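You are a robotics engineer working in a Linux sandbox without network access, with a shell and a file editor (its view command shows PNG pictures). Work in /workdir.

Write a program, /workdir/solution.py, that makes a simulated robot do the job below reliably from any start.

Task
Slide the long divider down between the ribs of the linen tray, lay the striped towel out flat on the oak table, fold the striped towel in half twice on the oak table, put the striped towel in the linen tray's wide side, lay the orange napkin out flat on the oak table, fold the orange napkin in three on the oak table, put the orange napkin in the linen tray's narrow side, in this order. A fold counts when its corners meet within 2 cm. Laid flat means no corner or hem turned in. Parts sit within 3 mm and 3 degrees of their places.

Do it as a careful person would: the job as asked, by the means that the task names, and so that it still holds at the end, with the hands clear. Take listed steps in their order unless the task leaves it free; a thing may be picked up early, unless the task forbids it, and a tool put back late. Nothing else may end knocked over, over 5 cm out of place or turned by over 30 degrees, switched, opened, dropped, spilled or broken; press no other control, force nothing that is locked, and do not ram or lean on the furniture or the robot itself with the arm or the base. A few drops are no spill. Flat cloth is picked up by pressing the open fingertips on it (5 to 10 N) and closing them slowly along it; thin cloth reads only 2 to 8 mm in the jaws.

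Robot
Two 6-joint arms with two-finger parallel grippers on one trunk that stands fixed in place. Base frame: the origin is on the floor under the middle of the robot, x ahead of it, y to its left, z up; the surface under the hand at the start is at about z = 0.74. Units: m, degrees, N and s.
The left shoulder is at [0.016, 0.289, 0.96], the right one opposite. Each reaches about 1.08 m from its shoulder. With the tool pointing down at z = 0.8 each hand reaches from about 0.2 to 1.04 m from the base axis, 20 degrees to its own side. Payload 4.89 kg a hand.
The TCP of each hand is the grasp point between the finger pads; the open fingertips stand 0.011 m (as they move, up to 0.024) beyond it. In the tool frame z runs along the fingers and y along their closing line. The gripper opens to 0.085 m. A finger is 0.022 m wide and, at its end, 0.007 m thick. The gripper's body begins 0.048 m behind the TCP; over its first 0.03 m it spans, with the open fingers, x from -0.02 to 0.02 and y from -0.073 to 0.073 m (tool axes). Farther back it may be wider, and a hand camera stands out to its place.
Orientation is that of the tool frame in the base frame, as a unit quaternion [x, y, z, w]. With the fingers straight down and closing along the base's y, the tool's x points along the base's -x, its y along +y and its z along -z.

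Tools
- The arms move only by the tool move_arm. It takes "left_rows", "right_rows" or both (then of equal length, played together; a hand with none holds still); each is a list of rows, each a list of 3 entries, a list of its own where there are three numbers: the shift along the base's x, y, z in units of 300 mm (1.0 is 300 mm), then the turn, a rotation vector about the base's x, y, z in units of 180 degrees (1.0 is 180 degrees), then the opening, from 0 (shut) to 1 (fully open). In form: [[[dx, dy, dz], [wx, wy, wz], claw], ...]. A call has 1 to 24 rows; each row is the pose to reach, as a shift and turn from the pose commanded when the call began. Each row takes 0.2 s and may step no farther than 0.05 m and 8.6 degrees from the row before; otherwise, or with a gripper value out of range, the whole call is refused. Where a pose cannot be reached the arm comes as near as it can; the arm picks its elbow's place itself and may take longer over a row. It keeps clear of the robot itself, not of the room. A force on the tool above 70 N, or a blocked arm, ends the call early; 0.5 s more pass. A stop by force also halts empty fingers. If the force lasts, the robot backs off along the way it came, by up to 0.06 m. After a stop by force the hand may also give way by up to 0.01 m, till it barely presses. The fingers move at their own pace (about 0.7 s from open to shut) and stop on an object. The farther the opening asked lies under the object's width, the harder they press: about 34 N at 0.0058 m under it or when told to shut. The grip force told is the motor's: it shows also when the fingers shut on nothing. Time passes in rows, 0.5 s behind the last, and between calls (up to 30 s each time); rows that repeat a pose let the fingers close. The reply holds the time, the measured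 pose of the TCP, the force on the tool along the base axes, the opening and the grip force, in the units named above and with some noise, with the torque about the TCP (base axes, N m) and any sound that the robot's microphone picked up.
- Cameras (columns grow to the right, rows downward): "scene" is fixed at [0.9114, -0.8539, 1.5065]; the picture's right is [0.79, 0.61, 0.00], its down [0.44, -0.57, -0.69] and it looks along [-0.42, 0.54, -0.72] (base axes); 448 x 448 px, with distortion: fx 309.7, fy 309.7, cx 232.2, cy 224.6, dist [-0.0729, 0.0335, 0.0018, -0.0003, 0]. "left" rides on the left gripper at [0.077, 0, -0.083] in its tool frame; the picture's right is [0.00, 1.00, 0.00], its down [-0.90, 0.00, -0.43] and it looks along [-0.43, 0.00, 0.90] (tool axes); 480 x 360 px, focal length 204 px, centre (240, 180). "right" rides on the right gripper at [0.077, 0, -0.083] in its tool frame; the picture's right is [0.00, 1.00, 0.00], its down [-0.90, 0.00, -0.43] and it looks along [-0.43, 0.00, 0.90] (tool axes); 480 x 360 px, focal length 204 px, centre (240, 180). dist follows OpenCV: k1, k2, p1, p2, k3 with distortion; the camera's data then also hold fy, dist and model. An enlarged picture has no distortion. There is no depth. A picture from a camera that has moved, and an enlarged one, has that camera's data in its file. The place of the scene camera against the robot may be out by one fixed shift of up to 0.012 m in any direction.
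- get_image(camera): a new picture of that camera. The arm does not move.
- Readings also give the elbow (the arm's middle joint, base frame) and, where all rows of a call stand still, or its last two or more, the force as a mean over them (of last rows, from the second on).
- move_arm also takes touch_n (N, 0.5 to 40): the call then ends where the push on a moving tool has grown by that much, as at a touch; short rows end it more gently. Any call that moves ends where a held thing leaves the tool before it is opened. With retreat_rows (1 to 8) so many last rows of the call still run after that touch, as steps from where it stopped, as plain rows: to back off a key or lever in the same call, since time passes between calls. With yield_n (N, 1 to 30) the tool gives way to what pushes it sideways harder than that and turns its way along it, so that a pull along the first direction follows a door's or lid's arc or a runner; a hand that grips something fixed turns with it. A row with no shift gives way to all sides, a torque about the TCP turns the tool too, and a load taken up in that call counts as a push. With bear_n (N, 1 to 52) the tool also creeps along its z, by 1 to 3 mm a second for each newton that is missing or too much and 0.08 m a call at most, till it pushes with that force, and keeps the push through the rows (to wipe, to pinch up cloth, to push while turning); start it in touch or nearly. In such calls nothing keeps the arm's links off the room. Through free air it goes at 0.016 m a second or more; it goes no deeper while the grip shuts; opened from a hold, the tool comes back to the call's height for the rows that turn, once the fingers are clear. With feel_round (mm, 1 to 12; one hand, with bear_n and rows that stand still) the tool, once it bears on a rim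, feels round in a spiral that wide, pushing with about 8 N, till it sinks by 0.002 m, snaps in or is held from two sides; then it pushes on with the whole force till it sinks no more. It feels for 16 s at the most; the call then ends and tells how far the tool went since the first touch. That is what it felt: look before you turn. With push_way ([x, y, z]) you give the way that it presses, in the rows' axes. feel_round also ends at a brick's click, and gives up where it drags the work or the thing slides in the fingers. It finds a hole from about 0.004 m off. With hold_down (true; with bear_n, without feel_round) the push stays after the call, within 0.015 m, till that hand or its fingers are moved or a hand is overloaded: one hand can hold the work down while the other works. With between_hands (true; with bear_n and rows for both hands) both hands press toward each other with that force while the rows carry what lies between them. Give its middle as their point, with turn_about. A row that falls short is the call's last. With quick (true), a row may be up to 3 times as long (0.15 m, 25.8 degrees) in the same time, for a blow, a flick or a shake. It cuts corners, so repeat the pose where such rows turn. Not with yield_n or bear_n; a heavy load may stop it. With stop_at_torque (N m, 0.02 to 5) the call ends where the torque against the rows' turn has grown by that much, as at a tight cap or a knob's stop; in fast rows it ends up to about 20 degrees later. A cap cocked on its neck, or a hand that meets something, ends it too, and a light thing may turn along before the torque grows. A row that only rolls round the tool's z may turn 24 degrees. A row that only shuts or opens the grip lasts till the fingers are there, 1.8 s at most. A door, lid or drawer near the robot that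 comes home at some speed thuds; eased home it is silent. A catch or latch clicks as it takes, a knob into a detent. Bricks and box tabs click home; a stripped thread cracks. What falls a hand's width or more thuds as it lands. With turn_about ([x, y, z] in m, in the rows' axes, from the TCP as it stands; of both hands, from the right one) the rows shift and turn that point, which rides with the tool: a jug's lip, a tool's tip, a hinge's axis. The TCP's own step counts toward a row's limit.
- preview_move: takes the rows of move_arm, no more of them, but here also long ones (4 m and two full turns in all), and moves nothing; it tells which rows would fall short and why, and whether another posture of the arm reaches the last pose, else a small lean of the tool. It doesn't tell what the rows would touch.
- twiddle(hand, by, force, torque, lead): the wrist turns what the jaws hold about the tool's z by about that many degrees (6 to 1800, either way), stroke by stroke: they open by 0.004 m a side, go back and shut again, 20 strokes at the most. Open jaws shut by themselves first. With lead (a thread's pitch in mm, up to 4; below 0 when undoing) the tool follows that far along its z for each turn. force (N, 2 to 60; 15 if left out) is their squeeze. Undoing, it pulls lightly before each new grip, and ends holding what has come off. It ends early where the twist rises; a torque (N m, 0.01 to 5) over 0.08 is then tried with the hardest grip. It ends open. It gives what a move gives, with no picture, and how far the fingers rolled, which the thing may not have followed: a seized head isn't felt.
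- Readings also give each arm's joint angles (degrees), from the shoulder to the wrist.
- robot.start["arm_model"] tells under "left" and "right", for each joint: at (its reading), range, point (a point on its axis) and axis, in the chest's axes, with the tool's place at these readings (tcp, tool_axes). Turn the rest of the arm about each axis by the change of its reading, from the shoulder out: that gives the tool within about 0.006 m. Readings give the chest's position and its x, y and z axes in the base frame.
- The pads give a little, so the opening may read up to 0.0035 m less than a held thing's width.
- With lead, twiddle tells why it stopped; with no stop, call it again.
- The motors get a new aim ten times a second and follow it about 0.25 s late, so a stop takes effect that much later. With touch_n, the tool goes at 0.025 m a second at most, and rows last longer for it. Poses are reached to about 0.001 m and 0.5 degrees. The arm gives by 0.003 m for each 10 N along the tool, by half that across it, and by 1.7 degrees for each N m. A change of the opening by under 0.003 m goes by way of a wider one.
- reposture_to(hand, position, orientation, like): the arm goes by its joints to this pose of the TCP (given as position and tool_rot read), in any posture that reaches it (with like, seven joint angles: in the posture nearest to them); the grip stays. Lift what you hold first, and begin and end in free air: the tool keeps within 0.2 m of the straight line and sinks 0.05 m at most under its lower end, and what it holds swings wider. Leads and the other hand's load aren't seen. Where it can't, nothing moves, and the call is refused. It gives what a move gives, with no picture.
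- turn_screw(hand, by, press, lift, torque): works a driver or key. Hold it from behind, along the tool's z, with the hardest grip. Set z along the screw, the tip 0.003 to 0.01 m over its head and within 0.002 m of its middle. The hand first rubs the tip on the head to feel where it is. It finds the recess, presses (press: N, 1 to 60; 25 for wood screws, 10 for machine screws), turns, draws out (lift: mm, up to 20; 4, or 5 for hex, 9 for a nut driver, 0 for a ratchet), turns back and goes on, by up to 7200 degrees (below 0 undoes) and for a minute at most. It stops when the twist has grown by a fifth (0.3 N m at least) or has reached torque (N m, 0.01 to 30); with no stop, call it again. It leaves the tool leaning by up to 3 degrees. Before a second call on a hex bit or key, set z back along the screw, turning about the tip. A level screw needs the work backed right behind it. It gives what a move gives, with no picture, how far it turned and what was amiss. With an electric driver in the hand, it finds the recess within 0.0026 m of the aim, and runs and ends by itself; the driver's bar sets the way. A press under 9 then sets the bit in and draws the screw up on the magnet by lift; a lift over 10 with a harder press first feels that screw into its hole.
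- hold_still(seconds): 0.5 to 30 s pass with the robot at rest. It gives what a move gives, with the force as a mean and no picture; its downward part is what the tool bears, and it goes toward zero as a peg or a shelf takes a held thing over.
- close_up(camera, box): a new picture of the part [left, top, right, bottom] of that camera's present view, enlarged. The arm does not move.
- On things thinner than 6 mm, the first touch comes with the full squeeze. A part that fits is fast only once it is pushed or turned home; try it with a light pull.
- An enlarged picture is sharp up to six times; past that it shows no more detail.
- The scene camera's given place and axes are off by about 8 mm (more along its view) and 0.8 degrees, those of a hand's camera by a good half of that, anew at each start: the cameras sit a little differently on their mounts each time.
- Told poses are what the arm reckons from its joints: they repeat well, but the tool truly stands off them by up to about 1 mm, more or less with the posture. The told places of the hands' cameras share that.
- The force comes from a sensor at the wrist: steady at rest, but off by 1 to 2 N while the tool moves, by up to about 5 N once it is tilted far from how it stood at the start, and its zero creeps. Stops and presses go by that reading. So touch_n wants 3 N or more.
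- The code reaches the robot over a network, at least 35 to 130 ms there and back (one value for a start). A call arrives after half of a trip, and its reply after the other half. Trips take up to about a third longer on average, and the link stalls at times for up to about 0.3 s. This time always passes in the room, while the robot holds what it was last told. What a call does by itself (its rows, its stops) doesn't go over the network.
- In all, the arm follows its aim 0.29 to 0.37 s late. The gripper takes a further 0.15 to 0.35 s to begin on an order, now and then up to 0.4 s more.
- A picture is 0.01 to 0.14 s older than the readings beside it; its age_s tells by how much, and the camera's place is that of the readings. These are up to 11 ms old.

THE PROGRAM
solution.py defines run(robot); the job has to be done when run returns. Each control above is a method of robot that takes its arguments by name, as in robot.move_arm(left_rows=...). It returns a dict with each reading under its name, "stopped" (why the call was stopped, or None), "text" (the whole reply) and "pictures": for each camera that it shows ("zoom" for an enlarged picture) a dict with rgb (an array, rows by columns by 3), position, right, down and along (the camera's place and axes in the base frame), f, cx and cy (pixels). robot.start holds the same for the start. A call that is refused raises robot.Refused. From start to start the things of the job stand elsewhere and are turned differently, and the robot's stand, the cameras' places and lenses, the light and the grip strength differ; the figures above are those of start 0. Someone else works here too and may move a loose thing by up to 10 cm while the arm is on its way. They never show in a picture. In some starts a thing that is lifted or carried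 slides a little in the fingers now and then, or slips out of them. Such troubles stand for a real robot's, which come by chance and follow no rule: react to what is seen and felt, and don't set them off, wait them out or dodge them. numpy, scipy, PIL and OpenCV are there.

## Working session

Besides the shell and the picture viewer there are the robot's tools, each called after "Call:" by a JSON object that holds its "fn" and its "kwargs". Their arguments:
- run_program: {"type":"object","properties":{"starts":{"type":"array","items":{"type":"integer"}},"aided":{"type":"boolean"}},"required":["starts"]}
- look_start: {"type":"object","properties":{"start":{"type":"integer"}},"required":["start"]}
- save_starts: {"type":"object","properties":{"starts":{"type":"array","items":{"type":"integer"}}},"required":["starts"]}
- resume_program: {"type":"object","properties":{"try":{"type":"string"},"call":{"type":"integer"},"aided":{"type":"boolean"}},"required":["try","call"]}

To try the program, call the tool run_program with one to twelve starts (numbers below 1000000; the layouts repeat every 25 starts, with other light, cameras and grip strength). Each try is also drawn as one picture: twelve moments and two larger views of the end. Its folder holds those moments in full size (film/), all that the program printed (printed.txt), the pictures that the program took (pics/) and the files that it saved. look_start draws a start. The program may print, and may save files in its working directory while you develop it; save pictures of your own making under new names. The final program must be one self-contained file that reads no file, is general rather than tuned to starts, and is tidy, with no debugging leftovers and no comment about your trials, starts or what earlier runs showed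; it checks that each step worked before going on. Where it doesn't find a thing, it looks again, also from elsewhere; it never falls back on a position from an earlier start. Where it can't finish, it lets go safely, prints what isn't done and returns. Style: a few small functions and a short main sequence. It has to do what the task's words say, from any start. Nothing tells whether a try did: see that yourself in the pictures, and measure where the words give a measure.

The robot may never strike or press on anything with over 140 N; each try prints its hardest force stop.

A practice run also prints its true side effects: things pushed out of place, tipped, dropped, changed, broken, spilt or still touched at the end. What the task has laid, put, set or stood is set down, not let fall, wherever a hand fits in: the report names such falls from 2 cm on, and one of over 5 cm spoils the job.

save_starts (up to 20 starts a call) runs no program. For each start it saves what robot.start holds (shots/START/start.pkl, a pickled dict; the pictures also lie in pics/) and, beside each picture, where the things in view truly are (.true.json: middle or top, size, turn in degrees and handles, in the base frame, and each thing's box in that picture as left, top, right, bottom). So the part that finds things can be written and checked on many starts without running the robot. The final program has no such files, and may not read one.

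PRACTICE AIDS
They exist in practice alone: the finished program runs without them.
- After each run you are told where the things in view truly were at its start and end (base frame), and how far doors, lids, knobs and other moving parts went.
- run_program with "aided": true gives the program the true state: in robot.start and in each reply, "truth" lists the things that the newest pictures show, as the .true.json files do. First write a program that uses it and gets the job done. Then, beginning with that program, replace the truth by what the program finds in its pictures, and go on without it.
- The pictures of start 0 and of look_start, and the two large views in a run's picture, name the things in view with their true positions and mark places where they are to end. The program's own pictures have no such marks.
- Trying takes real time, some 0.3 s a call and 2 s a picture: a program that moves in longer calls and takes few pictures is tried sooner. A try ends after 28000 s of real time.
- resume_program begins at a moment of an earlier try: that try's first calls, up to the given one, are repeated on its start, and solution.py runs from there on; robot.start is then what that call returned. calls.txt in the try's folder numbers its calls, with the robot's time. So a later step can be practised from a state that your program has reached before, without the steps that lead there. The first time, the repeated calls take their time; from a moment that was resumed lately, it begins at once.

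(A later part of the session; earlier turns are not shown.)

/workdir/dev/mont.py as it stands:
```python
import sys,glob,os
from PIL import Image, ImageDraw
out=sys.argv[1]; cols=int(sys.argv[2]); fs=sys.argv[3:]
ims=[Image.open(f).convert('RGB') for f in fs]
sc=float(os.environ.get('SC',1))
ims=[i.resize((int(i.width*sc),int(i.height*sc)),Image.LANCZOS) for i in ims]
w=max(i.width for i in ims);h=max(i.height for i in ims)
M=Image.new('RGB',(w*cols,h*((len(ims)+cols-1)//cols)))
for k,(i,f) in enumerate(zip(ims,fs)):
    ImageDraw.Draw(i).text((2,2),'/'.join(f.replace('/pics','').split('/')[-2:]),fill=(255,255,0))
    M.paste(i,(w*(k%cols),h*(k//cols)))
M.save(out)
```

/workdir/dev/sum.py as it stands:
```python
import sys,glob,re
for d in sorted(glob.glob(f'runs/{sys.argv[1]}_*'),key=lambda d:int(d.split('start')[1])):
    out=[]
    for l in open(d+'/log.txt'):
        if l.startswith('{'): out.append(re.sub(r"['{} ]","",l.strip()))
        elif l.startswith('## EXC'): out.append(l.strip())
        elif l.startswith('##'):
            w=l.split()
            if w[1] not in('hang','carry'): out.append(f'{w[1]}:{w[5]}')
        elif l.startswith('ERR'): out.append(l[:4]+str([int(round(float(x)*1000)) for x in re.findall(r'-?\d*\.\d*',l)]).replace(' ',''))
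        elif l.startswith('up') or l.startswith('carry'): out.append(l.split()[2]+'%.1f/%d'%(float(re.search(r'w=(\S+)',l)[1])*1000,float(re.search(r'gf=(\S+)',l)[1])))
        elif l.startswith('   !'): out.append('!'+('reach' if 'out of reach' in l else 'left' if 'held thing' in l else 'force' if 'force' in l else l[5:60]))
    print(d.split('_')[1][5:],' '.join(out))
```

Call:
{"fn": "run_program", "kwargs": {"starts": [2,3,5,6,14,9,11,23,1,4,12,0], "aided": true}}

```text
start 2: the program ran to its end; ended at 430 s after 217 calls; force stops 0; side effects: none; picture: runs/014_start2/film.png
truly, at the start (base frame, m): linen tray middle [0.662, 0.382, 0.762], turned -88.0 degrees; long divider middle [0.684, 0.641, 0.777], turned 2.0 degrees; striped towel middle [0.83, -0.22, 0.745], its own corners [[0.747, -0.079, 0.741], [0.749, -0.364, 0.741], [0.952, -0.356, 0.741], [0.918, -0.072, 0.741]], 48% lying open; oak table top [0.63, 0.22, 0.74], turned -90.0 degrees; linen tray's wide side top [0.66, 0.453, 0.745], turned -88.0 degrees; orange napkin middle [0.849, 0.046, 0.744], its own corners [[0.712, 0.045, 0.741], [0.965, -0.018, 0.741], [0.994, 0.108, 0.741], [0.734, 0.134, 0.741]], 52% lying open; linen tray's narrow side top [0.665, 0.281, 0.745], turned -88.0 degrees; divider stand middle [0.684, 0.641, 0.755], turned 2.0 degrees
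truly, at the end (base frame, m): linen tray middle [0.662, 0.382, 0.762], turned -88.0 degrees; long divider middle [0.684, 0.641, 0.777], turned 2.0 degrees; striped towel middle [0.603, 0.322, 0.762], its own corners [[0.735, 0.521, 0.748], [0.642, 0.38, 0.746], [0.492, 0.138, 0.741], [0.698, 0.18, 0.776]], 44% lying open; oak table top [0.63, 0.22, 0.74], turned -90.0 degrees; linen tray's wide side top [0.66, 0.453, 0.745], turned -88.0 degrees; orange napkin middle [0.661, 0.283, 0.763], its own corners [[0.522, 0.299, 0.756], [0.784, 0.25, 0.746], [0.793, 0.303, 0.746], [0.549, 0.364, 0.765]], 31% lying open; linen tray's narrow side top [0.665, 0.281, 0.745], turned -88.0 degrees; teal t-shirt middle [0.439, -0.559, 0.773], its own corners (two of the hem, then the upper outer ends) [[0.484, -0.553, 0.743], [0.443, -0.547, 0.741], [0.392, -0.487, 0.741], [0.458, -0.661, 0.741]], the middle of its top edge [0.385, -0.573, 0.747], 21% lying open; folded yellow t-shirt middle [0.715, -0.555, 0.771], turned -89.0 degrees; folded yellow t-shirt middle [0.725, -0.551, 0.75], turned -91.0 degrees; divider stand middle [0.684, 0.641, 0.755], turned 2.0 degrees

start 3: the program ran to its end; ended at 378 s after 187 calls; force stops 0; side effects: none; picture: runs/014_start3/film.png
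truly, at the start (base frame, m): linen tray middle [0.657, 0.279, 0.762], turned -91.0 degrees; long divider middle [0.694, 0.562, 0.777], turned 5.0 degrees; striped towel middle [0.84, -0.324, 0.745], its own corners [[0.772, -0.177, 0.741], [0.748, -0.461, 0.741], [0.951, -0.47, 0.741], [0.941, -0.185, 0.741]], 49% lying open; oak table top [0.63, 0.12, 0.74], turned -90.0 degrees; linen tray's wide side top [0.658, 0.35, 0.745], turned -91.0 degrees; orange napkin middle [0.801, -0.022, 0.744], its own corners [[0.676, -0.074, 0.741], [0.933, -0.03, 0.741], [0.906, 0.095, 0.741], [0.658, 0.006, 0.741]], 52% lying open; linen tray's narrow side top [0.655, 0.178, 0.745], turned -91.0 degrees; divider stand middle [0.694, 0.562, 0.755], turned 5.0 degrees
truly, at the end (base frame, m): linen tray middle [0.657, 0.279, 0.762], turned -91.0 degrees; long divider middle [0.694, 0.562, 0.777], turned 5.0 degrees; striped towel middle [0.621, 0.305, 0.759], its own corners [[0.717, 0.265, 0.75], [0.717, 0.322, 0.746], [0.682, 0.172, 0.746], [0.512, 0.132, 0.746]], 38% lying open; oak table top [0.63, 0.12, 0.74], turned -90.0 degrees; linen tray's wide side top [0.658, 0.35, 0.745], turned -91.0 degrees; orange napkin middle [0.674, 0.163, 0.763], its own corners [[0.594, 0.13, 0.745], [0.797, 0.161, 0.761], [0.733, 0.156, 0.746], [0.544, 0.158, 0.752]], 25% lying open; linen tray's narrow side top [0.655, 0.178, 0.745], turned -91.0 degrees; teal t-shirt middle [0.439, -0.659, 0.773], its own corners (two of the hem, then the upper outer ends) [[0.484, -0.653, 0.743], [0.443, -0.647, 0.741], [0.392, -0.587, 0.741], [0.458, -0.761, 0.741]], the middle of its top edge [0.385, -0.673, 0.747], 21% lying open; folded yellow t-shirt middle [0.715, -0.655, 0.771], turned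 -89.0 degrees; folded yellow t-shirt middle [0.725, -0.651, 0.75], turned -91.0 degrees

start 5: the program ran to its end; ended at 346 s after 191 calls; force stops 1, the hardest at 70 N; side effects: none; picture: runs/014_start5/film.png
truly, at the start (base frame, m): linen tray middle [0.619, 0.294, 0.762], turned -88.0 degrees; long divider middle [0.621, 0.555, 0.777], turned 7.0 degrees; striped towel middle [0.739, -0.323, 0.745], its own corners [[0.673, -0.175, 0.741], [0.64, -0.459, 0.741], [0.848, -0.472, 0.741], [0.842, -0.186, 0.741]], 49% lying open; oak table top [0.58, 0.12, 0.74], turned -90.0 degrees; linen tray's wide side top [0.617, 0.365, 0.745], turned -88.0 degrees; orange napkin middle [0.796, -0.032, 0.744], its own corners [[0.66, -0.022, 0.741], [0.907, -0.104, 0.741], [0.946, 0.018, 0.741], [0.688, 0.065, 0.741]], 52% lying open; linen tray's narrow side top [0.623, 0.193, 0.745], turned -88.0 degrees; divider stand middle [0.621, 0.555, 0.755], turned 7.0 degrees
truly, at the end (base frame, m): linen tray middle [0.619, 0.294, 0.762], turned -88.0 degrees; long divider middle [0.621, 0.555, 0.777], turned 7.0 degrees; striped towel middle [0.622, 0.144, 0.766], its own corners [[0.655, 0.202, 0.754], [0.672, 0.08, 0.776], [0.615, 0.053, 0.741], [0.77, 0.109, 0.775]], 25% lying open; linen tray's wide side top [0.617, 0.365, 0.745], turned -88.0 degrees; orange napkin middle [0.621, 0.198, 0.772], its own corners [[0.509, 0.153, 0.75], [0.719, 0.16, 0.755], [0.683, 0.206, 0.765], [0.533, 0.161, 0.75]], 28% lying open; linen tray's narrow side top [0.623, 0.193, 0.745], turned -88.0 degrees; teal t-shirt middle [0.389, -0.659, 0.773], its own corners (two of the hem, then the upper outer ends) [[0.434, -0.653, 0.743], [0.393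, -0.647, 0.741], [0.342, -0.587, 0.741], [0.408, -0.761, 0.741]], the middle of its top edge [0.335, -0.673, 0.747], 21% lying open; folded yellow t-shirt middle [0.665, -0.655, 0.771], turned -89.0 degrees; folded yellow t-shirt middle [0.675, -0.651, 0.75], turned -91.0 degrees; divider stand middle [0.621, 0.555, 0.755], turned 7.0 degrees

start 6: the program ran to its end; ended at 386 s after 194 calls; force stops 0; side effects: none; picture: runs/014_start6/film.png
truly, at the start (base frame, m): linen tray middle [0.73, 0.33, 0.762], turned -86.0 degrees; long divider middle [0.768, 0.616, 0.777], turned -11.0 degrees; striped towel middle [0.824, -0.284, 0.745], its own corners [[0.755, -0.138, 0.741], [0.735, -0.422, 0.741], [0.937, -0.428, 0.741], [0.922, -0.143, 0.741]], 49% lying open; oak table top [0.68, 0.17, 0.74], turned -90.0 degrees; linen tray's wide side top [0.725, 0.401, 0.745], turned -86.0 degrees; orange napkin middle [0.839, -0.003, 0.744], its own corners [[0.724, -0.08, 0.741], [0.972, 0.007, 0.741], [0.927, 0.129, 0.741], [0.694, 0.008, 0.741]], 52% lying open; linen tray's narrow side top [0.737, 0.229, 0.745], turned -86.0 degrees
truly, at the end (base frame, m): linen tray middle [0.73, 0.33, 0.762], turned -86.0 degrees; long divider middle [0.768, 0.616, 0.777], turned -11.0 degrees; striped towel middle [0.697, 0.312, 0.759], its own corners [[0.8, 0.306, 0.757], [0.756, 0.367, 0.746], [0.687, 0.16, 0.768], [0.58, 0.153, 0.753]], 32% lying open; oak table top [0.68, 0.17, 0.74], turned -90.0 degrees; linen tray's wide side top [0.725, 0.401, 0.745], turned -86.0 degrees; orange napkin middle [0.711, 0.24, 0.764], its own corners [[0.575, 0.2, 0.774], [0.796, 0.225, 0.746], [0.738, 0.213, 0.746], [0.573, 0.215, 0.748]],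 35% lying open; linen tray's narrow side top [0.737, 0.229, 0.745], turned -86.0 degrees; teal t-shirt middle [0.489, -0.609, 0.773], its own corners (two of the hem, then the upper outer ends) [[0.534, -0.603, 0.743], [0.493, -0.597, 0.741], [0.442, -0.537, 0.741], [0.508, -0.711, 0.741]], the middle of its top edge [0.435, -0.623, 0.747], 21% lying open; folded yellow t-shirt middle [0.765, -0.605, 0.771], turned -89.0 degrees; folded yellow t-shirt middle [0.775, -0.601, 0.75], turned -91.0 degrees

start 14: the program ran to its end; ended at 329 s after 162 calls; force stops 0; side effects: none; picture: runs/014_start14/film.png
truly, at the start (base frame, m): linen tray middle [0.704, 0.284, 0.762], turned -87.0 degrees; long divider middle [0.755, 0.558, 0.777], turned -4.0 degrees; striped towel middle [0.879, -0.327, 0.745], its own corners [[0.797, -0.188, 0.741], [0.8, -0.471, 0.741], [1.002, -0.462, 0.741], [0.966, -0.179, 0.741]], 48% lying open; oak table top [0.68, 0.12, 0.74], turned -90.0 degrees; linen tray's wide side top [0.7, 0.355, 0.745], turned -87.0 degrees; orange napkin middle [0.869, -0.046, 0.744], its own corners [[0.745, -0.105, 0.741], [1.001, -0.054, 0.741], [0.974, 0.072, 0.741], [0.726, -0.015, 0.741]], 52% lying open; linen tray's narrow side top [0.709, 0.183, 0.745], turned -87.0 degrees; divider stand middle [0.755, 0.558, 0.755], turned -4.0 degrees
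truly, at the end (base frame, m): linen tray middle [0.704, 0.284, 0.762], turned -87.0 degrees; long divider middle [0.755, 0.558, 0.777], turned -4.0 degrees; striped towel middle [0.591, -0.25, 0.751], its own corners [[0.552, -0.238, 0.758], [0.617, -0.319, 0.744], [0.668, -0.33, 0.741], [0.453, -0.209, 0.741]], 31% lying open; oak table top [0.68, 0.12, 0.74], turned -90.0 degrees; linen tray's wide side top [0.7, 0.355, 0.745], turned -87.0 degrees; orange napkin middle [0.455, -0.13, 0.748], its own corners [[0.441, 0.039, 0.745], [0.399, -0.195, 0.741], [0.457, -0.295, 0.743], [0.38, -0.093, 0.75]], 35% lying open; linen tray's narrow side top [0.709, 0.183, 0.745], turned -87.0 degrees
solution.py:20: RuntimeWarning: invalid value encountered in divide
  return np.asarray(v, float) / np.linalg.norm(v)

start 9: the program ran to its end; ended at 408 s after 228 calls; force stops 0; side effects: none; picture: runs/014_start9/film.png
truly, at the start (base frame, m): linen tray middle [0.712, 0.38, 0.762], turned -92.0 degrees; long divider middle [0.732, 0.618, 0.777], turned 0.0 degrees; striped towel middle [0.886, -0.227, 0.745], its own corners [[0.815, -0.082, 0.741], [0.799, -0.368, 0.741], [1.001, -0.37, 0.741], [0.983, -0.084, 0.741]], 49% lying open; oak table top [0.68, 0.22, 0.74], turned -90.0 degrees; linen tray's wide side top [0.715, 0.451, 0.745], turned -92.0 degrees; orange napkin middle [0.83, 0.066, 0.747], its own corners [[0.714, -0.011, 0.742], [0.962, 0.057, 0.741], [0.935, 0.179, 0.741], [0.689, 0.085, 0.741]], 46% lying open; linen tray's narrow side top [0.708, 0.279, 0.745], turned -92.0 degrees
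truly, at the end (base frame, m): linen tray middle [0.719, 0.395, 0.762], turned -93.0 degrees; long divider middle [0.732, 0.618, 0.777], turned 0.0 degrees; striped towel middle [0.901, -0.179, 0.747], its own corners [[0.91, 0.041, 0.741], [0.759, -0.204, 0.743], [0.932, -0.35, 0.754], [0.961, -0.079, 0.755]], 37% lying open; oak table top [0.68, 0.22, 0.74], turned -90.0 degrees; linen tray's wide side top [0.723, 0.466, 0.745], turned -93.0 degrees; orange napkin middle [0.733, 0.273, 0.764], its own corners [[0.746, 0.245, 0.749], [0.632, 0.293, 0.752], [0.646, 0.278, 0.758], [0.835, 0.275, 0.746]], 20% lying open; linen tray's narrow side top [0.713, 0.295, 0.745], turned -93.0 degrees; teal t-shirt middle [0.489, -0.559, 0.773], its own corners (two of the hem, then the upper outer ends) [[0.534, -0.553, 0.743], [0.493, -0.547, 0.741], [0.442, -0.487, 0.741], [0.508, -0.661, 0.741]], the middle of its top edge [0.435, -0.573, 0.747], 21% lying open; folded yellow t-shirt middle [0.765, -0.555, 0.771], turned -89.0 degrees; divider stand middle [0.732, 0.618, 0.755], turned 0.0 degrees; folded yellow t-shirt middle [0.775, -0.551, 0.75], turned -91.0 degrees

start 11: the program ran to its end; ended at 369 s after 193 calls; force stops 0; side effects: none; picture: runs/014_start11/film.png
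truly, at the start (base frame, m): linen tray middle [0.593, 0.337, 0.762], turned -91.0 degrees; long divider middle [0.626, 0.596, 0.777], turned 2.0 degrees; striped towel middle [0.777, -0.282, 0.745], its own corners [[0.708, -0.136, 0.741], [0.687, -0.421, 0.741], [0.89, -0.427, 0.741], [0.875, -0.141, 0.741]], 48% lying open; oak table top [0.58, 0.17, 0.74], turned -90.0 degrees; linen tray's wide side top [0.594, 0.408, 0.745], turned -91.0 degrees; orange napkin middle [0.724, -0.026, 0.744], its own corners [[0.587, -0.043, 0.741], [0.846, -0.077, 0.741], [0.861, 0.052, 0.741], [0.599, 0.048, 0.741]], 52% lying open; linen tray's narrow side top [0.59, 0.236, 0.745], turned -91.0 degrees
truly, at the end (base frame, m): linen tray middle [0.593, 0.337, 0.762], turned -91.0 degrees; long divider middle [0.626, 0.596, 0.777], turned 2.0 degrees; striped towel middle [0.596, 0.422, 0.762], its own corners [[0.681, 0.335, 0.752], [0.623, 0.435, 0.746], [0.662, 0.399, 0.746], [0.67, 0.366, 0.746]], 21% lying open; oak table top [0.58, 0.17, 0.74], turned -90.0 degrees; linen tray's wide side top [0.594, 0.408, 0.745], turned -91.0 degrees; orange napkin middle [0.758, -0.127, 0.746], its own corners [[0.599, -0.055, 0.745], [0.788, -0.209, 0.741], [0.834, -0.245, 0.758], [0.824, 0.01, 0.741]], 57% lying open; linen tray's narrow side top [0.59, 0.236, 0.745], turned -91.0 degrees; teal t-shirt middle [0.389, -0.609, 0.773], its own corners (two of the hem, then the upper outer ends) [[0.434, -0.603, 0.743], [0.393, -0.597, 0.741], [0.342, -0.537, 0.741], [0.408, -0.711, 0.741]], the middle of its top edge [0.335, -0.623, 0.747], 21% lying open; folded yellow t-shirt middle [0.665, -0.605, 0.771], turned -89.0 degrees; folded yellow t-shirt middle [0.675, -0.601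, 0.75], turned -91.0 degrees

start 23: the program ran to its end; ended at 372 s after 191 calls; force stops 0; side effects: none; picture: runs/014_start23/film.png
truly, at the start (base frame, m): linen tray middle [0.633, 0.339, 0.762], turned -91.0 degrees; long divider middle [0.652, 0.614, 0.777], turned 1.0 degrees; striped towel middle [0.736, -0.271, 0.745], its own corners [[0.659, -0.129, 0.741], [0.651, -0.412, 0.741], [0.853, -0.412, 0.741], [0.83, -0.127, 0.741]], 48% lying open; oak table top [0.58, 0.17, 0.74], turned -90.0 degrees; linen tray's wide side top [0.633, 0.41, 0.745], turned -91.0 degrees; orange napkin middle [0.793, -0.007, 0.744], its own corners [[0.672, -0.077, 0.742], [0.926, -0.009, 0.741], [0.893, 0.116, 0.741], [0.649, 0.017, 0.741]], 53% lying open; linen tray's narrow side top [0.631, 0.238, 0.745], turned -91.0 degrees; divider stand middle [0.652, 0.614, 0.755], turned 1.0 degrees
truly, at the end (base frame, m): linen tray middle [0.633, 0.339, 0.762], turned -91.0 degrees; long divider middle [0.652, 0.614, 0.777], turned 1.0 degrees; striped towel middle [0.626, 0.408, 0.765], its own corners [[0.688, 0.363, 0.746], [0.651, 0.415, 0.756], [0.663, 0.391, 0.746], [0.664, 0.37, 0.746]], 20% lying open; oak table top [0.58, 0.17, 0.74], turned -90.0 degrees; linen tray's wide side top [0.633, 0.41, 0.745], turned -91.0 degrees; orange napkin middle [0.647, 0.243, 0.762], its own corners [[0.58, 0.208, 0.746], [0.735, 0.197, 0.746], [0.747, 0.253, 0.746], [0.524, 0.235, 0.746]], 26% lying open; linen tray's narrow side top [0.631, 0.238, 0.745], turned -91.0 degrees; teal t-shirt middle [0.389, -0.609, 0.773], its own corners (two of the hem, then the upper outer ends) [[0.434, -0.603, 0.743], [0.393, -0.597, 0.741], [0.342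, -0.537, 0.741], [0.408, -0.711, 0.741]], the middle of its top edge [0.335, -0.623, 0.747], 21% lying open; folded yellow t-shirt middle [0.665, -0.605, 0.771], turned -89.0 degrees; folded yellow t-shirt middle [0.675, -0.601, 0.75], turned -91.0 degrees

start 1: the program ran to its end; ended at 391 s after 209 calls; force stops 0; side effects: none; picture: runs/014_start1/film.png
truly, at the start (base frame, m): linen tray middle [0.653, 0.242, 0.762], turned -90.0 degrees; long divider middle [0.711, 0.519, 0.777], turned 11.0 degrees; striped towel middle [0.779, -0.384, 0.745], its own corners [[0.71, -0.237, 0.741], [0.686, -0.52, 0.741], [0.887, -0.532, 0.741], [0.881, -0.245, 0.741]], 48% lying open; oak table top [0.63, 0.07, 0.74], turned -90.0 degrees; linen tray's wide side top [0.653, 0.313, 0.745], turned -90.0 degrees; orange napkin middle [0.841, -0.095, 0.744], its own corners [[0.729, -0.174, 0.741], [0.974, -0.082, 0.741], [0.927, 0.037, 0.741], [0.696, -0.088, 0.741]], 53% lying open; linen tray's narrow side top [0.653, 0.141, 0.745], turned -90.0 degrees; divider stand middle [0.711, 0.519, 0.755], turned 11.0 degrees
truly, at the end (base frame, m): linen tray middle [0.653, 0.242, 0.762], turned -90.0 degrees; long divider middle [0.711, 0.519, 0.777], turned 11.0 degrees; striped towel middle [0.625, 0.26, 0.757], its own corners [[0.738, 0.233, 0.755], [0.685, 0.334, 0.746], [0.667, 0.111, 0.746], [0.499, 0.082, 0.748]], 39% lying open; oak table top [0.63, 0.07, 0.74], turned -90.0 degrees; linen tray's wide side top [0.653, 0.313, 0.745], turned -90.0 degrees; orange napkin middle [0.759, -0.256, 0.748], its own corners [[0.772, -0.104, 0.768], [0.662, -0.295, 0.741], [0.75, -0.4, 0.741], [0.846, -0.155, 0.741]], 51% lying open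; linen tray's narrow side top [0.653, 0.141, 0.745], turned -90.0 degrees; teal t-shirt middle [0.439, -0.709, 0.773], its own corners (two of the hem, then the upper outer ends) [[0.484, -0.703, 0.743], [0.443, -0.696, 0.741], [0.392, -0.636, 0.741], [0.458, -0.811, 0.741]], the middle of its top edge [0.385, -0.723, 0.747], 21% lying open; folded yellow t-shirt middle [0.715, -0.704, 0.771], turned -89.0 degrees; folded yellow t-shirt middle [0.725, -0.7, 0.75], turned -91.0 degrees

start 4: the program ran to its end; ended at 400 s after 209 calls; force stops 0; side effects: none; picture: runs/014_start4/film.png
truly, at the start (base frame, m): linen tray middle [0.746, 0.24, 0.762], turned -91.0 degrees; long divider middle [0.795, 0.512, 0.777], turned 10.0 degrees; striped towel middle [0.93, -0.379, 0.745], its own corners [[0.862, -0.232, 0.741], [0.837, -0.514, 0.741], [1.039, -0.526, 0.741], [1.032, -0.241, 0.741]], 48% lying open; oak table top [0.73, 0.07, 0.74], turned -90.0 degrees; linen tray's wide side top [0.747, 0.311, 0.745], turned -91.0 degrees; orange napkin middle [0.899, -0.093, 0.744], its own corners [[0.763, -0.097, 0.741], [1.018, -0.153, 0.741], [1.043, -0.027, 0.741], [0.78, -0.009, 0.741]], 52% lying open; linen tray's narrow side top [0.745, 0.139, 0.745], turned -91.0 degrees
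truly, at the end (base frame, m): linen tray middle [0.746, 0.24, 0.762], turned -91.0 degrees; long divider middle [0.795, 0.512, 0.777], turned 10.0 degrees; striped towel middle [0.734, 0.24, 0.76], its own corners [[0.827, 0.242, 0.757], [0.843, 0.331, 0.746], [0.682, 0.071, 0.787], [0.626, 0.101, 0.746]], 33% lying open; oak table top [0.73, 0.07, 0.74], turned -90.0 degrees; orange napkin middle [0.729, -0.182, 0.749], its own corners [[0.633, -0.072, 0.741], [0.717, -0.309, 0.741], [0.873, -0.26, 0.755], [0.706, -0.061, 0.741]], 42% lying open; teal t-shirt middle [0.539, -0.709, 0.773], its own corners (two of the hem, then the upper outer ends) [[0.584, -0.703, 0.743], [0.543, -0.697, 0.741], [0.492, -0.637, 0.741], [0.558, -0.811, 0.741]], the middle of its top edge [0.485, -0.723, 0.747], 21% lying open

start 12: the program ran to its end; ended at 404 s after 210 calls; force stops 0; side effects: none; picture: runs/014_start12/film.png
truly, at the start (base frame, m): linen tray middle [0.663, 0.286, 0.762], turned -87.0 degrees; long divider middle [0.693, 0.541, 0.777], turned 6.0 degrees; striped towel middle [0.83, -0.32, 0.745], its own corners [[0.751, -0.177, 0.741], [0.747, -0.463, 0.741], [0.947, -0.46, 0.741], [0.922, -0.174, 0.741]], 49% lying open; oak table top [0.63, 0.12, 0.74], turned -90.0 degrees; linen tray's wide side top [0.659, 0.357, 0.745], turned -87.0 degrees; orange napkin middle [0.867, -0.045, 0.747], its own corners [[0.732, -0.075, 0.741], [0.987, -0.103, 0.741], [1.004, 0.028, 0.741], [0.741, 0.023, 0.741]], 46% lying open; linen tray's narrow side top [0.668, 0.185, 0.745], turned -87.0 degrees; divider stand middle [0.693, 0.541, 0.755], turned 6.0 degrees
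truly, at the end (base frame, m): linen tray middle [0.663, 0.286, 0.762], turned -87.0 degrees; long divider middle [0.693, 0.541, 0.777], turned 6.0 degrees; striped towel middle [0.66, 0.367, 0.762], its own corners [[0.652, 0.282, 0.746], [0.659, 0.33, 0.749], [0.71, 0.318, 0.746], [0.621, 0.331, 0.746]], 22% lying open; oak table top [0.63, 0.12, 0.74], turned -90.0 degrees; linen tray's wide side top [0.659, 0.357, 0.745], turned -87.0 degrees; orange napkin middle [0.649, -0.149, 0.746], its own corners [[0.638, 0.029, 0.741], [0.562, -0.225, 0.741], [0.706, -0.308, 0.741], [0.688, -0.039, 0.75]], 43% lying open; linen tray's narrow side top [0.668, 0.185, 0.745], turned -87.0 degrees; folded yellow t-shirt middle [0.717, -0.657, 0.771], turned -90.0 degrees; folded yellow t-shirt middle [0.727, -0.654, 0.75], turned -92.0 degrees

start 0: the program ran to its end; ended at 384 s after 205 calls; force stops 0; side effects: none; picture: runs/014_start0/film.png
truly, at the start (base frame, m): linen tray middle [0.591, 0.185, 0.762], turned -92.0 degrees; long divider middle [0.626, 0.418, 0.777], turned 0.0 degrees; striped towel middle [0.74, -0.418, 0.745], its own corners [[0.664, -0.275, 0.741], [0.654, -0.558, 0.741], [0.855, -0.56, 0.741], [0.835, -0.274, 0.741]], 48% lying open; oak table top [0.58, 0.02, 0.74], turned -90.0 degrees; linen tray's wide side top [0.593, 0.256, 0.745], turned -92.0 degrees; orange napkin middle [0.71, -0.145, 0.748], its own corners [[0.571, -0.144, 0.742], [0.812, -0.228, 0.741], [0.861, -0.111, 0.741], [0.604, -0.048, 0.741]], 45% lying open; linen tray's narrow side top [0.589, 0.084, 0.745], turned -92.0 degrees; divider stand middle [0.626, 0.418, 0.755], turned 0.0 degrees
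truly, at the end (base frame, m): linen tray middle [0.591, 0.185, 0.762], turned -92.0 degrees; long divider middle [0.626, 0.418, 0.777], turned 0.0 degrees; striped towel middle [0.564, 0.165, 0.758], its own corners [[0.637, 0.196, 0.746], [0.625, 0.257, 0.746], [0.488, 0.028, 0.794], [0.489, 0.023, 0.766]], 31% lying open; oak table top [0.58, 0.02, 0.74], turned -90.0 degrees; linen tray's wide side top [0.593, 0.256, 0.745], turned -92.0 degrees; orange napkin middle [0.591, 0.066, 0.772], its own corners [[0.548, 0.083, 0.749], [0.657, 0.126, 0.751], [0.612, -0.007, 0.761], [0.595, -0.002, 0.773]], 24% lying open; linen tray's narrow side top [0.589, 0.084, 0.745], turned -92.0 degrees; teal t-shirt middle [0.389, -0.759, 0.773], its own corners (two of the hem, then the upper outer ends) [[0.434, -0.753, 0.743], [0.393, -0.747, 0.741], [0.342, -0.687, 0.741], [0.408, -0.861, 0.741]], the middle of its top edge [0.335, -0.773, 0.747], 21% lying open; folded yellow t-shirt middle [0.665, -0.755, 0.771], turned -89.0 degrees; folded yellow t-shirt middle [0.675, -0.751, 0.75], turned -91.0 degrees; divider stand middle [0.626, 0.418, 0.755], turned 0.0 degrees
```

```bash
cd /workdir; python3 dev/sum.py 014
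```

```text
0 stag:0.024,gap:0.065,seq:True,steps:3,at:0.13,bull:1 towed:0.49 pulled:0.74 l2.0/8 r2.3/10 laid:0.69 !reach !reach flat:0.99 !left l2.3/6 r0.0/27 r2.9/8 fold1:0.54 ERR1[-1,-54,6,-52] l3.5/9 r3.2/33 fold2:0.31 ERR2[-68,30,99,-10,-10,-18,-21,-3] l2.0/33 tray:0.31 ERR3[78,72,66,133,-74,-103,-71,-102] towed:0.55 pulled:0.79 l2.3/6 r2.3/6 laid:0.44 flat:0.44 l1.7/34 r2.0/5 laid:0.42 flat:0.94 l2.0/4 r1.7/33 z:0.33 !reach !reach l0.0/25 !reach l0.0/26 !reach l1.7/34 tray:0.24
1 stag:0.018,gap:0.045,seq:True,steps:3,at:0.13,bull:0 towed:0.64 !reach !reach pulled:0.76 !left l0.0/0 r2.5/8 l2.5/8 laid:0.67 flat:1.0 l1.9/35 r2.8/4 fold1:0.52 ERR1[-42,-50,20,-54] l1.9/34 r2.5/35 fold2:0.31 ERR2[-73,-12,57,-98,110,51,-95,57] l2.8/34 tray:0.39 ERR3[91,43,38,144,20,-79,-148,-108] towed:0.47 pulled:0.8 l1.9/4 r2.5/4 laid:0.46 flat:0.47 l1.9/34 r2.8/12 laid:0.34 flat:0.43 l3.1/34 r1.9/9 z:0.51 !reach !reach l0.0/25 !reach l0.0/27 !reach l0.0/27 ## EXC RuntimeError('no grip') !reach
2 stag:0.018,gap:0.045,seq:True,steps:10,at:0.03,bull:0 !left towed:0.67 pulled:0.9 l2.7/2 r1.1/20 r3.0/2 laid:0.7 flat:0.79 !left l2.7/3 r0.0/0 r2.7/2 laid:0.68 flat:0.81 !left l2.7/2 r0.0/16 r2.3/20 fold1:0.51 ERR1[13,76,-43,63] l2.7/20 r3.0/19 fold2:0.31 ERR2[50,-27,11,125,-56,3,-4,-102] l2.3/14 tray:0.45 ERR3[96,210,3,75,-156,-169,58,-118] towed:0.49 pulled:0.78 l1.5/20 r2.3/4 laid:0.44 flat:0.44 l3.4/2 r2.7/3 laid:0.41 flat:0.47 l2.3/2 r1.9/19 z:0.32 !reach l5.7/13 tray:0.31
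3 stag:0.024,gap:0.045,seq:True,steps:10,at:0.07,bull:1 towed:0.49 pulled:0.69 l2.0/6 r2.8/6 laid:0.69 flat:0.99 l2.8/6 r2.0/34 fold1:0.53 ERR1[-5,-40,5,-40] l2.5/33 r2.8/5 fold2:0.32 ERR2[-42,-18,38,-60,80,7,-75,72] l2.8/9 tray:0.38 ERR3[60,42,60,99,25,-51,-146,-90] towed:0.48 pulled:0.7 !left l0.3/0 r2.0/6 l2.0/7 laid:0.42 flat:0.43 l2.0/34 r2.0/33 laid:0.51 flat:0.62 l1.7/34 r2.5/4 z:0.37 l3.6/33 tray:0.25
4 stag:0.024,gap:0.045,seq:True,steps:3,at:0.03,bull:1 towed:0.5 !reach !reach pulled:0.7 !left l0.0/24 r2.4/13 l2.4/4 laid:0.66 !reach !reach flat:0.99 l2.8/4 r2.8/12 fold1:0.48 ERR1[33,-11,34,-8] l4.8/5 r2.0/35 fold2:0.26 ERR2[-34,-73,0,-64,32,25,1,111] l5.2/4 tray:0.33 ERR3[83,56,99,145,-62,-115,-118,-85] towed:0.49 pulled:0.8 l2.0/10 r2.0/7 laid:0.44 flat:0.47 !left l0.4/0 r0.0/28 l1.6/34 r2.8/8 laid:0.29 flat:0.48 l2.0/3 r1.6/34 z:0.42 !reach !reach l0.0/25 !reach l0.0/26 !reach l0.0/26 ## EXC RuntimeError('no grip') !reach
5 stag:0.018,gap:0.065,seq:True,steps:10,at:0.13,bull:0 towed:0.49 pulled:0.71 l2.1/6 r1.2/3 !left laid:0.42 !force flat:0.49 !reach l0.0/28 r0.0/24 !reach l0.0/27 r0.0/27 !reach l0.0/27 r0.0/27 ## EXC RuntimeError('no grip') !reach !reach l0.0/26 tray:0.49 ERR3[-162,64,-138,-83,67,-39,234,56] towed:0.34 pulled:0.47 l2.1/12 r2.4/33 laid:0.36 flat:0.36 !left l0.0/27 r3.6/3 l2.4/33 laid:0.37 flat:0.38 !left l2.7/7 r0.0/0 r2.1/33 z:0.39 l3.9/33 tray:0.28
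6 stag:0.024,gap:0.065,seq:True,steps:10,at:0.03,bull:1 towed:0.67 !reach !reach pulled:0.84 l2.8/3 r2.8/11 laid:0.67 flat:0.98 l2.5/12 r2.8/4 fold1:0.49 ERR1[-4,-10,34,-6] l3.6/3 r13.7/28 fold2:0.26 ERR2[-47,-46,50,-42,61,26,-64,64] l2.0/28 tray:0.32 ERR3[97,60,53,121,-19,-87,-130,-94] towed:0.49 pulled:0.82 l2.0/28 r2.0/10 laid:0.46 flat:0.46 l3.9/5 r2.8/8 laid:0.35 flat:0.7 l2.0/9 r0.0/23 r2.0/4 z:0.5 l2.5/5 tray:0.35
9 stag:0.024,gap:0.045,seq:False,steps:10,at:0.13,bull:1 towed:0.62 pulled:0.86 l1.9/13 r1.9/45 laid:0.63 flat:0.65 l2.9/10 r1.9/44 laid:0.39 !reach !reach !reach flat:0.39 !reach !reach l0.0/32 r0.0/33 !reach l0.0/36 r0.7/45 !reach l0.0/36 r3.1/12 ## EXC RuntimeError('no grip') !reach !reach !reach l0.0/34 tray:0.37 ERR3[14,191,-125,-66,40,-197,70,73] !reach !reach towed:0.42 !reach !reach !reach !reach pulled:0.42 !reach !reach l0.0/35 r0.5/45 !reach l0.0/36 r1.9/12 !reach l1.7/45 laid:0.39 flat:0.39 l2.4/44 r0.0/34 r1.2/12 laid:0.35 flat:0.37 l1.9/6 r1.2/45 !reach z:0.2 l3.6/44 tray:0.2
11 stag:0.018,gap:0.065,seq:False,steps:10,at:0.03,bull:0 towed:0.66 !reach !reach pulled:0.85 l2.2/6 r2.2/8 laid:0.67 flat:1.0 l2.2/6 r2.2/4 fold1:0.57 ERR1[-44,-37,0,-42] l3.3/35 r3.0/35 fold2:0.3 ERR2[-54,53,63,-21,-4,-22,-6,-11] l3.3/33 tray:0.21 ERR3[22,-49,-36,51,3,15,11,-18] towed:0.47 pulled:0.81 l1.9/8 r1.9/8 laid:0.46 flat:0.47 l2.2/10 r3.3/4 laid:0.32 flat:0.35 l1.9/15 r3.0/16 z:0.57 !reach !reach l0.0/28 !reach l0.0/25 !reach l0.0/27 ## EXC RuntimeError('no grip') !reach
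12 stag:0.018,gap:0.065,seq:True,steps:3,at:0.07,bull:0 towed:0.65 pulled:0.8 !left l0.0/15 r2.4/19 !left l0.0/0 l2.9/4 laid:0.62 flat:0.66 !left l0.0/16 r0.0/15 !left l0.0/0 r2.4/20 l2.4/20 laid:0.6 !reach !reach flat:0.53 l1.9/19 r0.0/16 r2.4/19 fold1:0.49 ERR1[30,-75,-75,-84] l3.2/20 r3.2/19 fold2:0.27 ERR2[-83,69,50,-16,21,-46,12,-7] l3.2/20 tray:0.22 ERR3[-8,-33,-1,15,49,3,-39,16] towed:0.49 pulled:0.71 l2.4/2 r1.9/3 laid:0.41 flat:0.42 !left l0.0/0 r2.9/5 l0.0/16 l0.0/14 ## EXC RuntimeError('no grip')
14 stag:0.018,gap:0.045,seq:False,steps:10,at:0.07,bull:0 !left towed:0.51 pulled:0.76 l2.4/7 r2.4/23 laid:0.7 flat:0.76 l0.0/18 r2.7/3 l2.4/23 laid:0.62 flat:0.61 l2.4/7 r2.7/5 fold1:0.5 ERR1[25,-24,-26,-21] l3.9/24 r2.4/23 fold2:0.26 ERR2[-14,49,-2,-53,79,-121,-64,125] !left l0.0/19 tray:0.25 ERR3[-5,44,-7,-51,72,-118,-61,126] towed:0.36 pulled:0.61 l2.4/6 r2.1/23 laid:0.47 flat:0.48 l2.1/2 r2.1/24 laid:0.35 ## EXC ValueError('Found zero norm quaternions in `quat`.')
23 stag:0.024,gap:0.065,seq:False,steps:10,at:0.07,bull:1 towed:0.46 pulled:0.7 l2.4/22 r1.5/2 laid:0.72 flat:1.0 l2.7/5 r2.4/15 fold1:0.56 ERR1[-38,-40,-11,-54] l2.4/22 r5.1/4 fold2:0.3 ERR2[-51,25,71,3,-6,-15,-14,-13] l3.3/9 tray:0.2 ERR3[21,-22,-15,30,-3,6,-2,-15] towed:0.49 pulled:0.8 l2.1/21 r2.1/9 laid:0.39 flat:0.4 l0.0/17 r2.7/5 l2.1/5 laid:0.34 flat:0.38 l2.4/7 r2.4/9 z:0.29 l4.8/5 tray:0.26
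```

```bash
cd /workdir && python3 - <<'E'
import glob,os
fs=[]
for s in (0,2,9,12,14):
    a=sorted(glob.glob(f'runs/014_start{s}/s*.png')); fs+=a[:4]
    n=[i for i,f in enumerate(a) if 'towed' in f][1]; fs+=a[n:n+3]
os.system('SC=0.55 python3 dev/mont.py /tmp/m.png 7 '+' '.join(fs))
fs=[]
for s in (0,3,11,23):
    a=sorted(glob.glob(f'runs/014_start{s}/s*.png')); fs+=[a[i] for i in (4,5,8,9,11,12)]
os.system('SC=0.62 python3 dev/mont.py /tmp/m2.png 6 '+' '.join(fs))
E
grep -A1 -E "^## (flat|hang|fold1)" runs/014_start0/log.txt | sed -n 4,12p | cut -c1-150; grep -A1 -E "^## (laid)" runs/014_start0/log.txt | sed -n 4,5p | cut -c1-300
```

```text
## flat t 75.2 open 0.99 top 0.746 sides [0.442 0.289 0.445 0.287]
    own [[0.349, -0.258, 0.743], [0.343, -0.547, 0.741], [0.788, -0.564, 0.741], [0.791, -0.277, 0.741]] outline [[0.343, -0.547, 0.741], [0.788, -0.5
--
## hang t 106.4 open 0.11 top 0.978 sides [0.069 0.286 0.055 0.282]
    own [[0.261, -0.25, 0.781], [0.418, -0.488, 0.759], [0.458, -0.525, 0.757], [0.297, -0.294, 0.742]] outline [[0.261, -0.25, 0.781], [0.458, -0.525
## fold1 t 115.9 open 0.54 top 0.768 sides [0.054 0.293 0.053 0.291]
    own [[0.326, -0.201, 0.745], [0.457, -0.463, 0.743], [0.49, -0.504, 0.741], [0.354, -0.247, 0.741]] outline [[0.326, -0.201, 0.745], [0.49, -0.504
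--
## hang t 143.8 open 0.12 top 0.903 sides [0.09  0.131 0.055 0.029]
## laid t 238.1 open 0.44 top 0.761 sides [0.1   0.265 0.118 0.268]
    own [[0.406, -0.105, 0.741], [0.374, -0.368, 0.741], [0.484, -0.407, 0.758], [0.5, -0.14, 0.741]] outline [[0.374, -0.368, 0.741], [0.484, -0.407, 0.758], [0.487, -0.116, 0.741], [0.406, -0.105, 0.741]]
```

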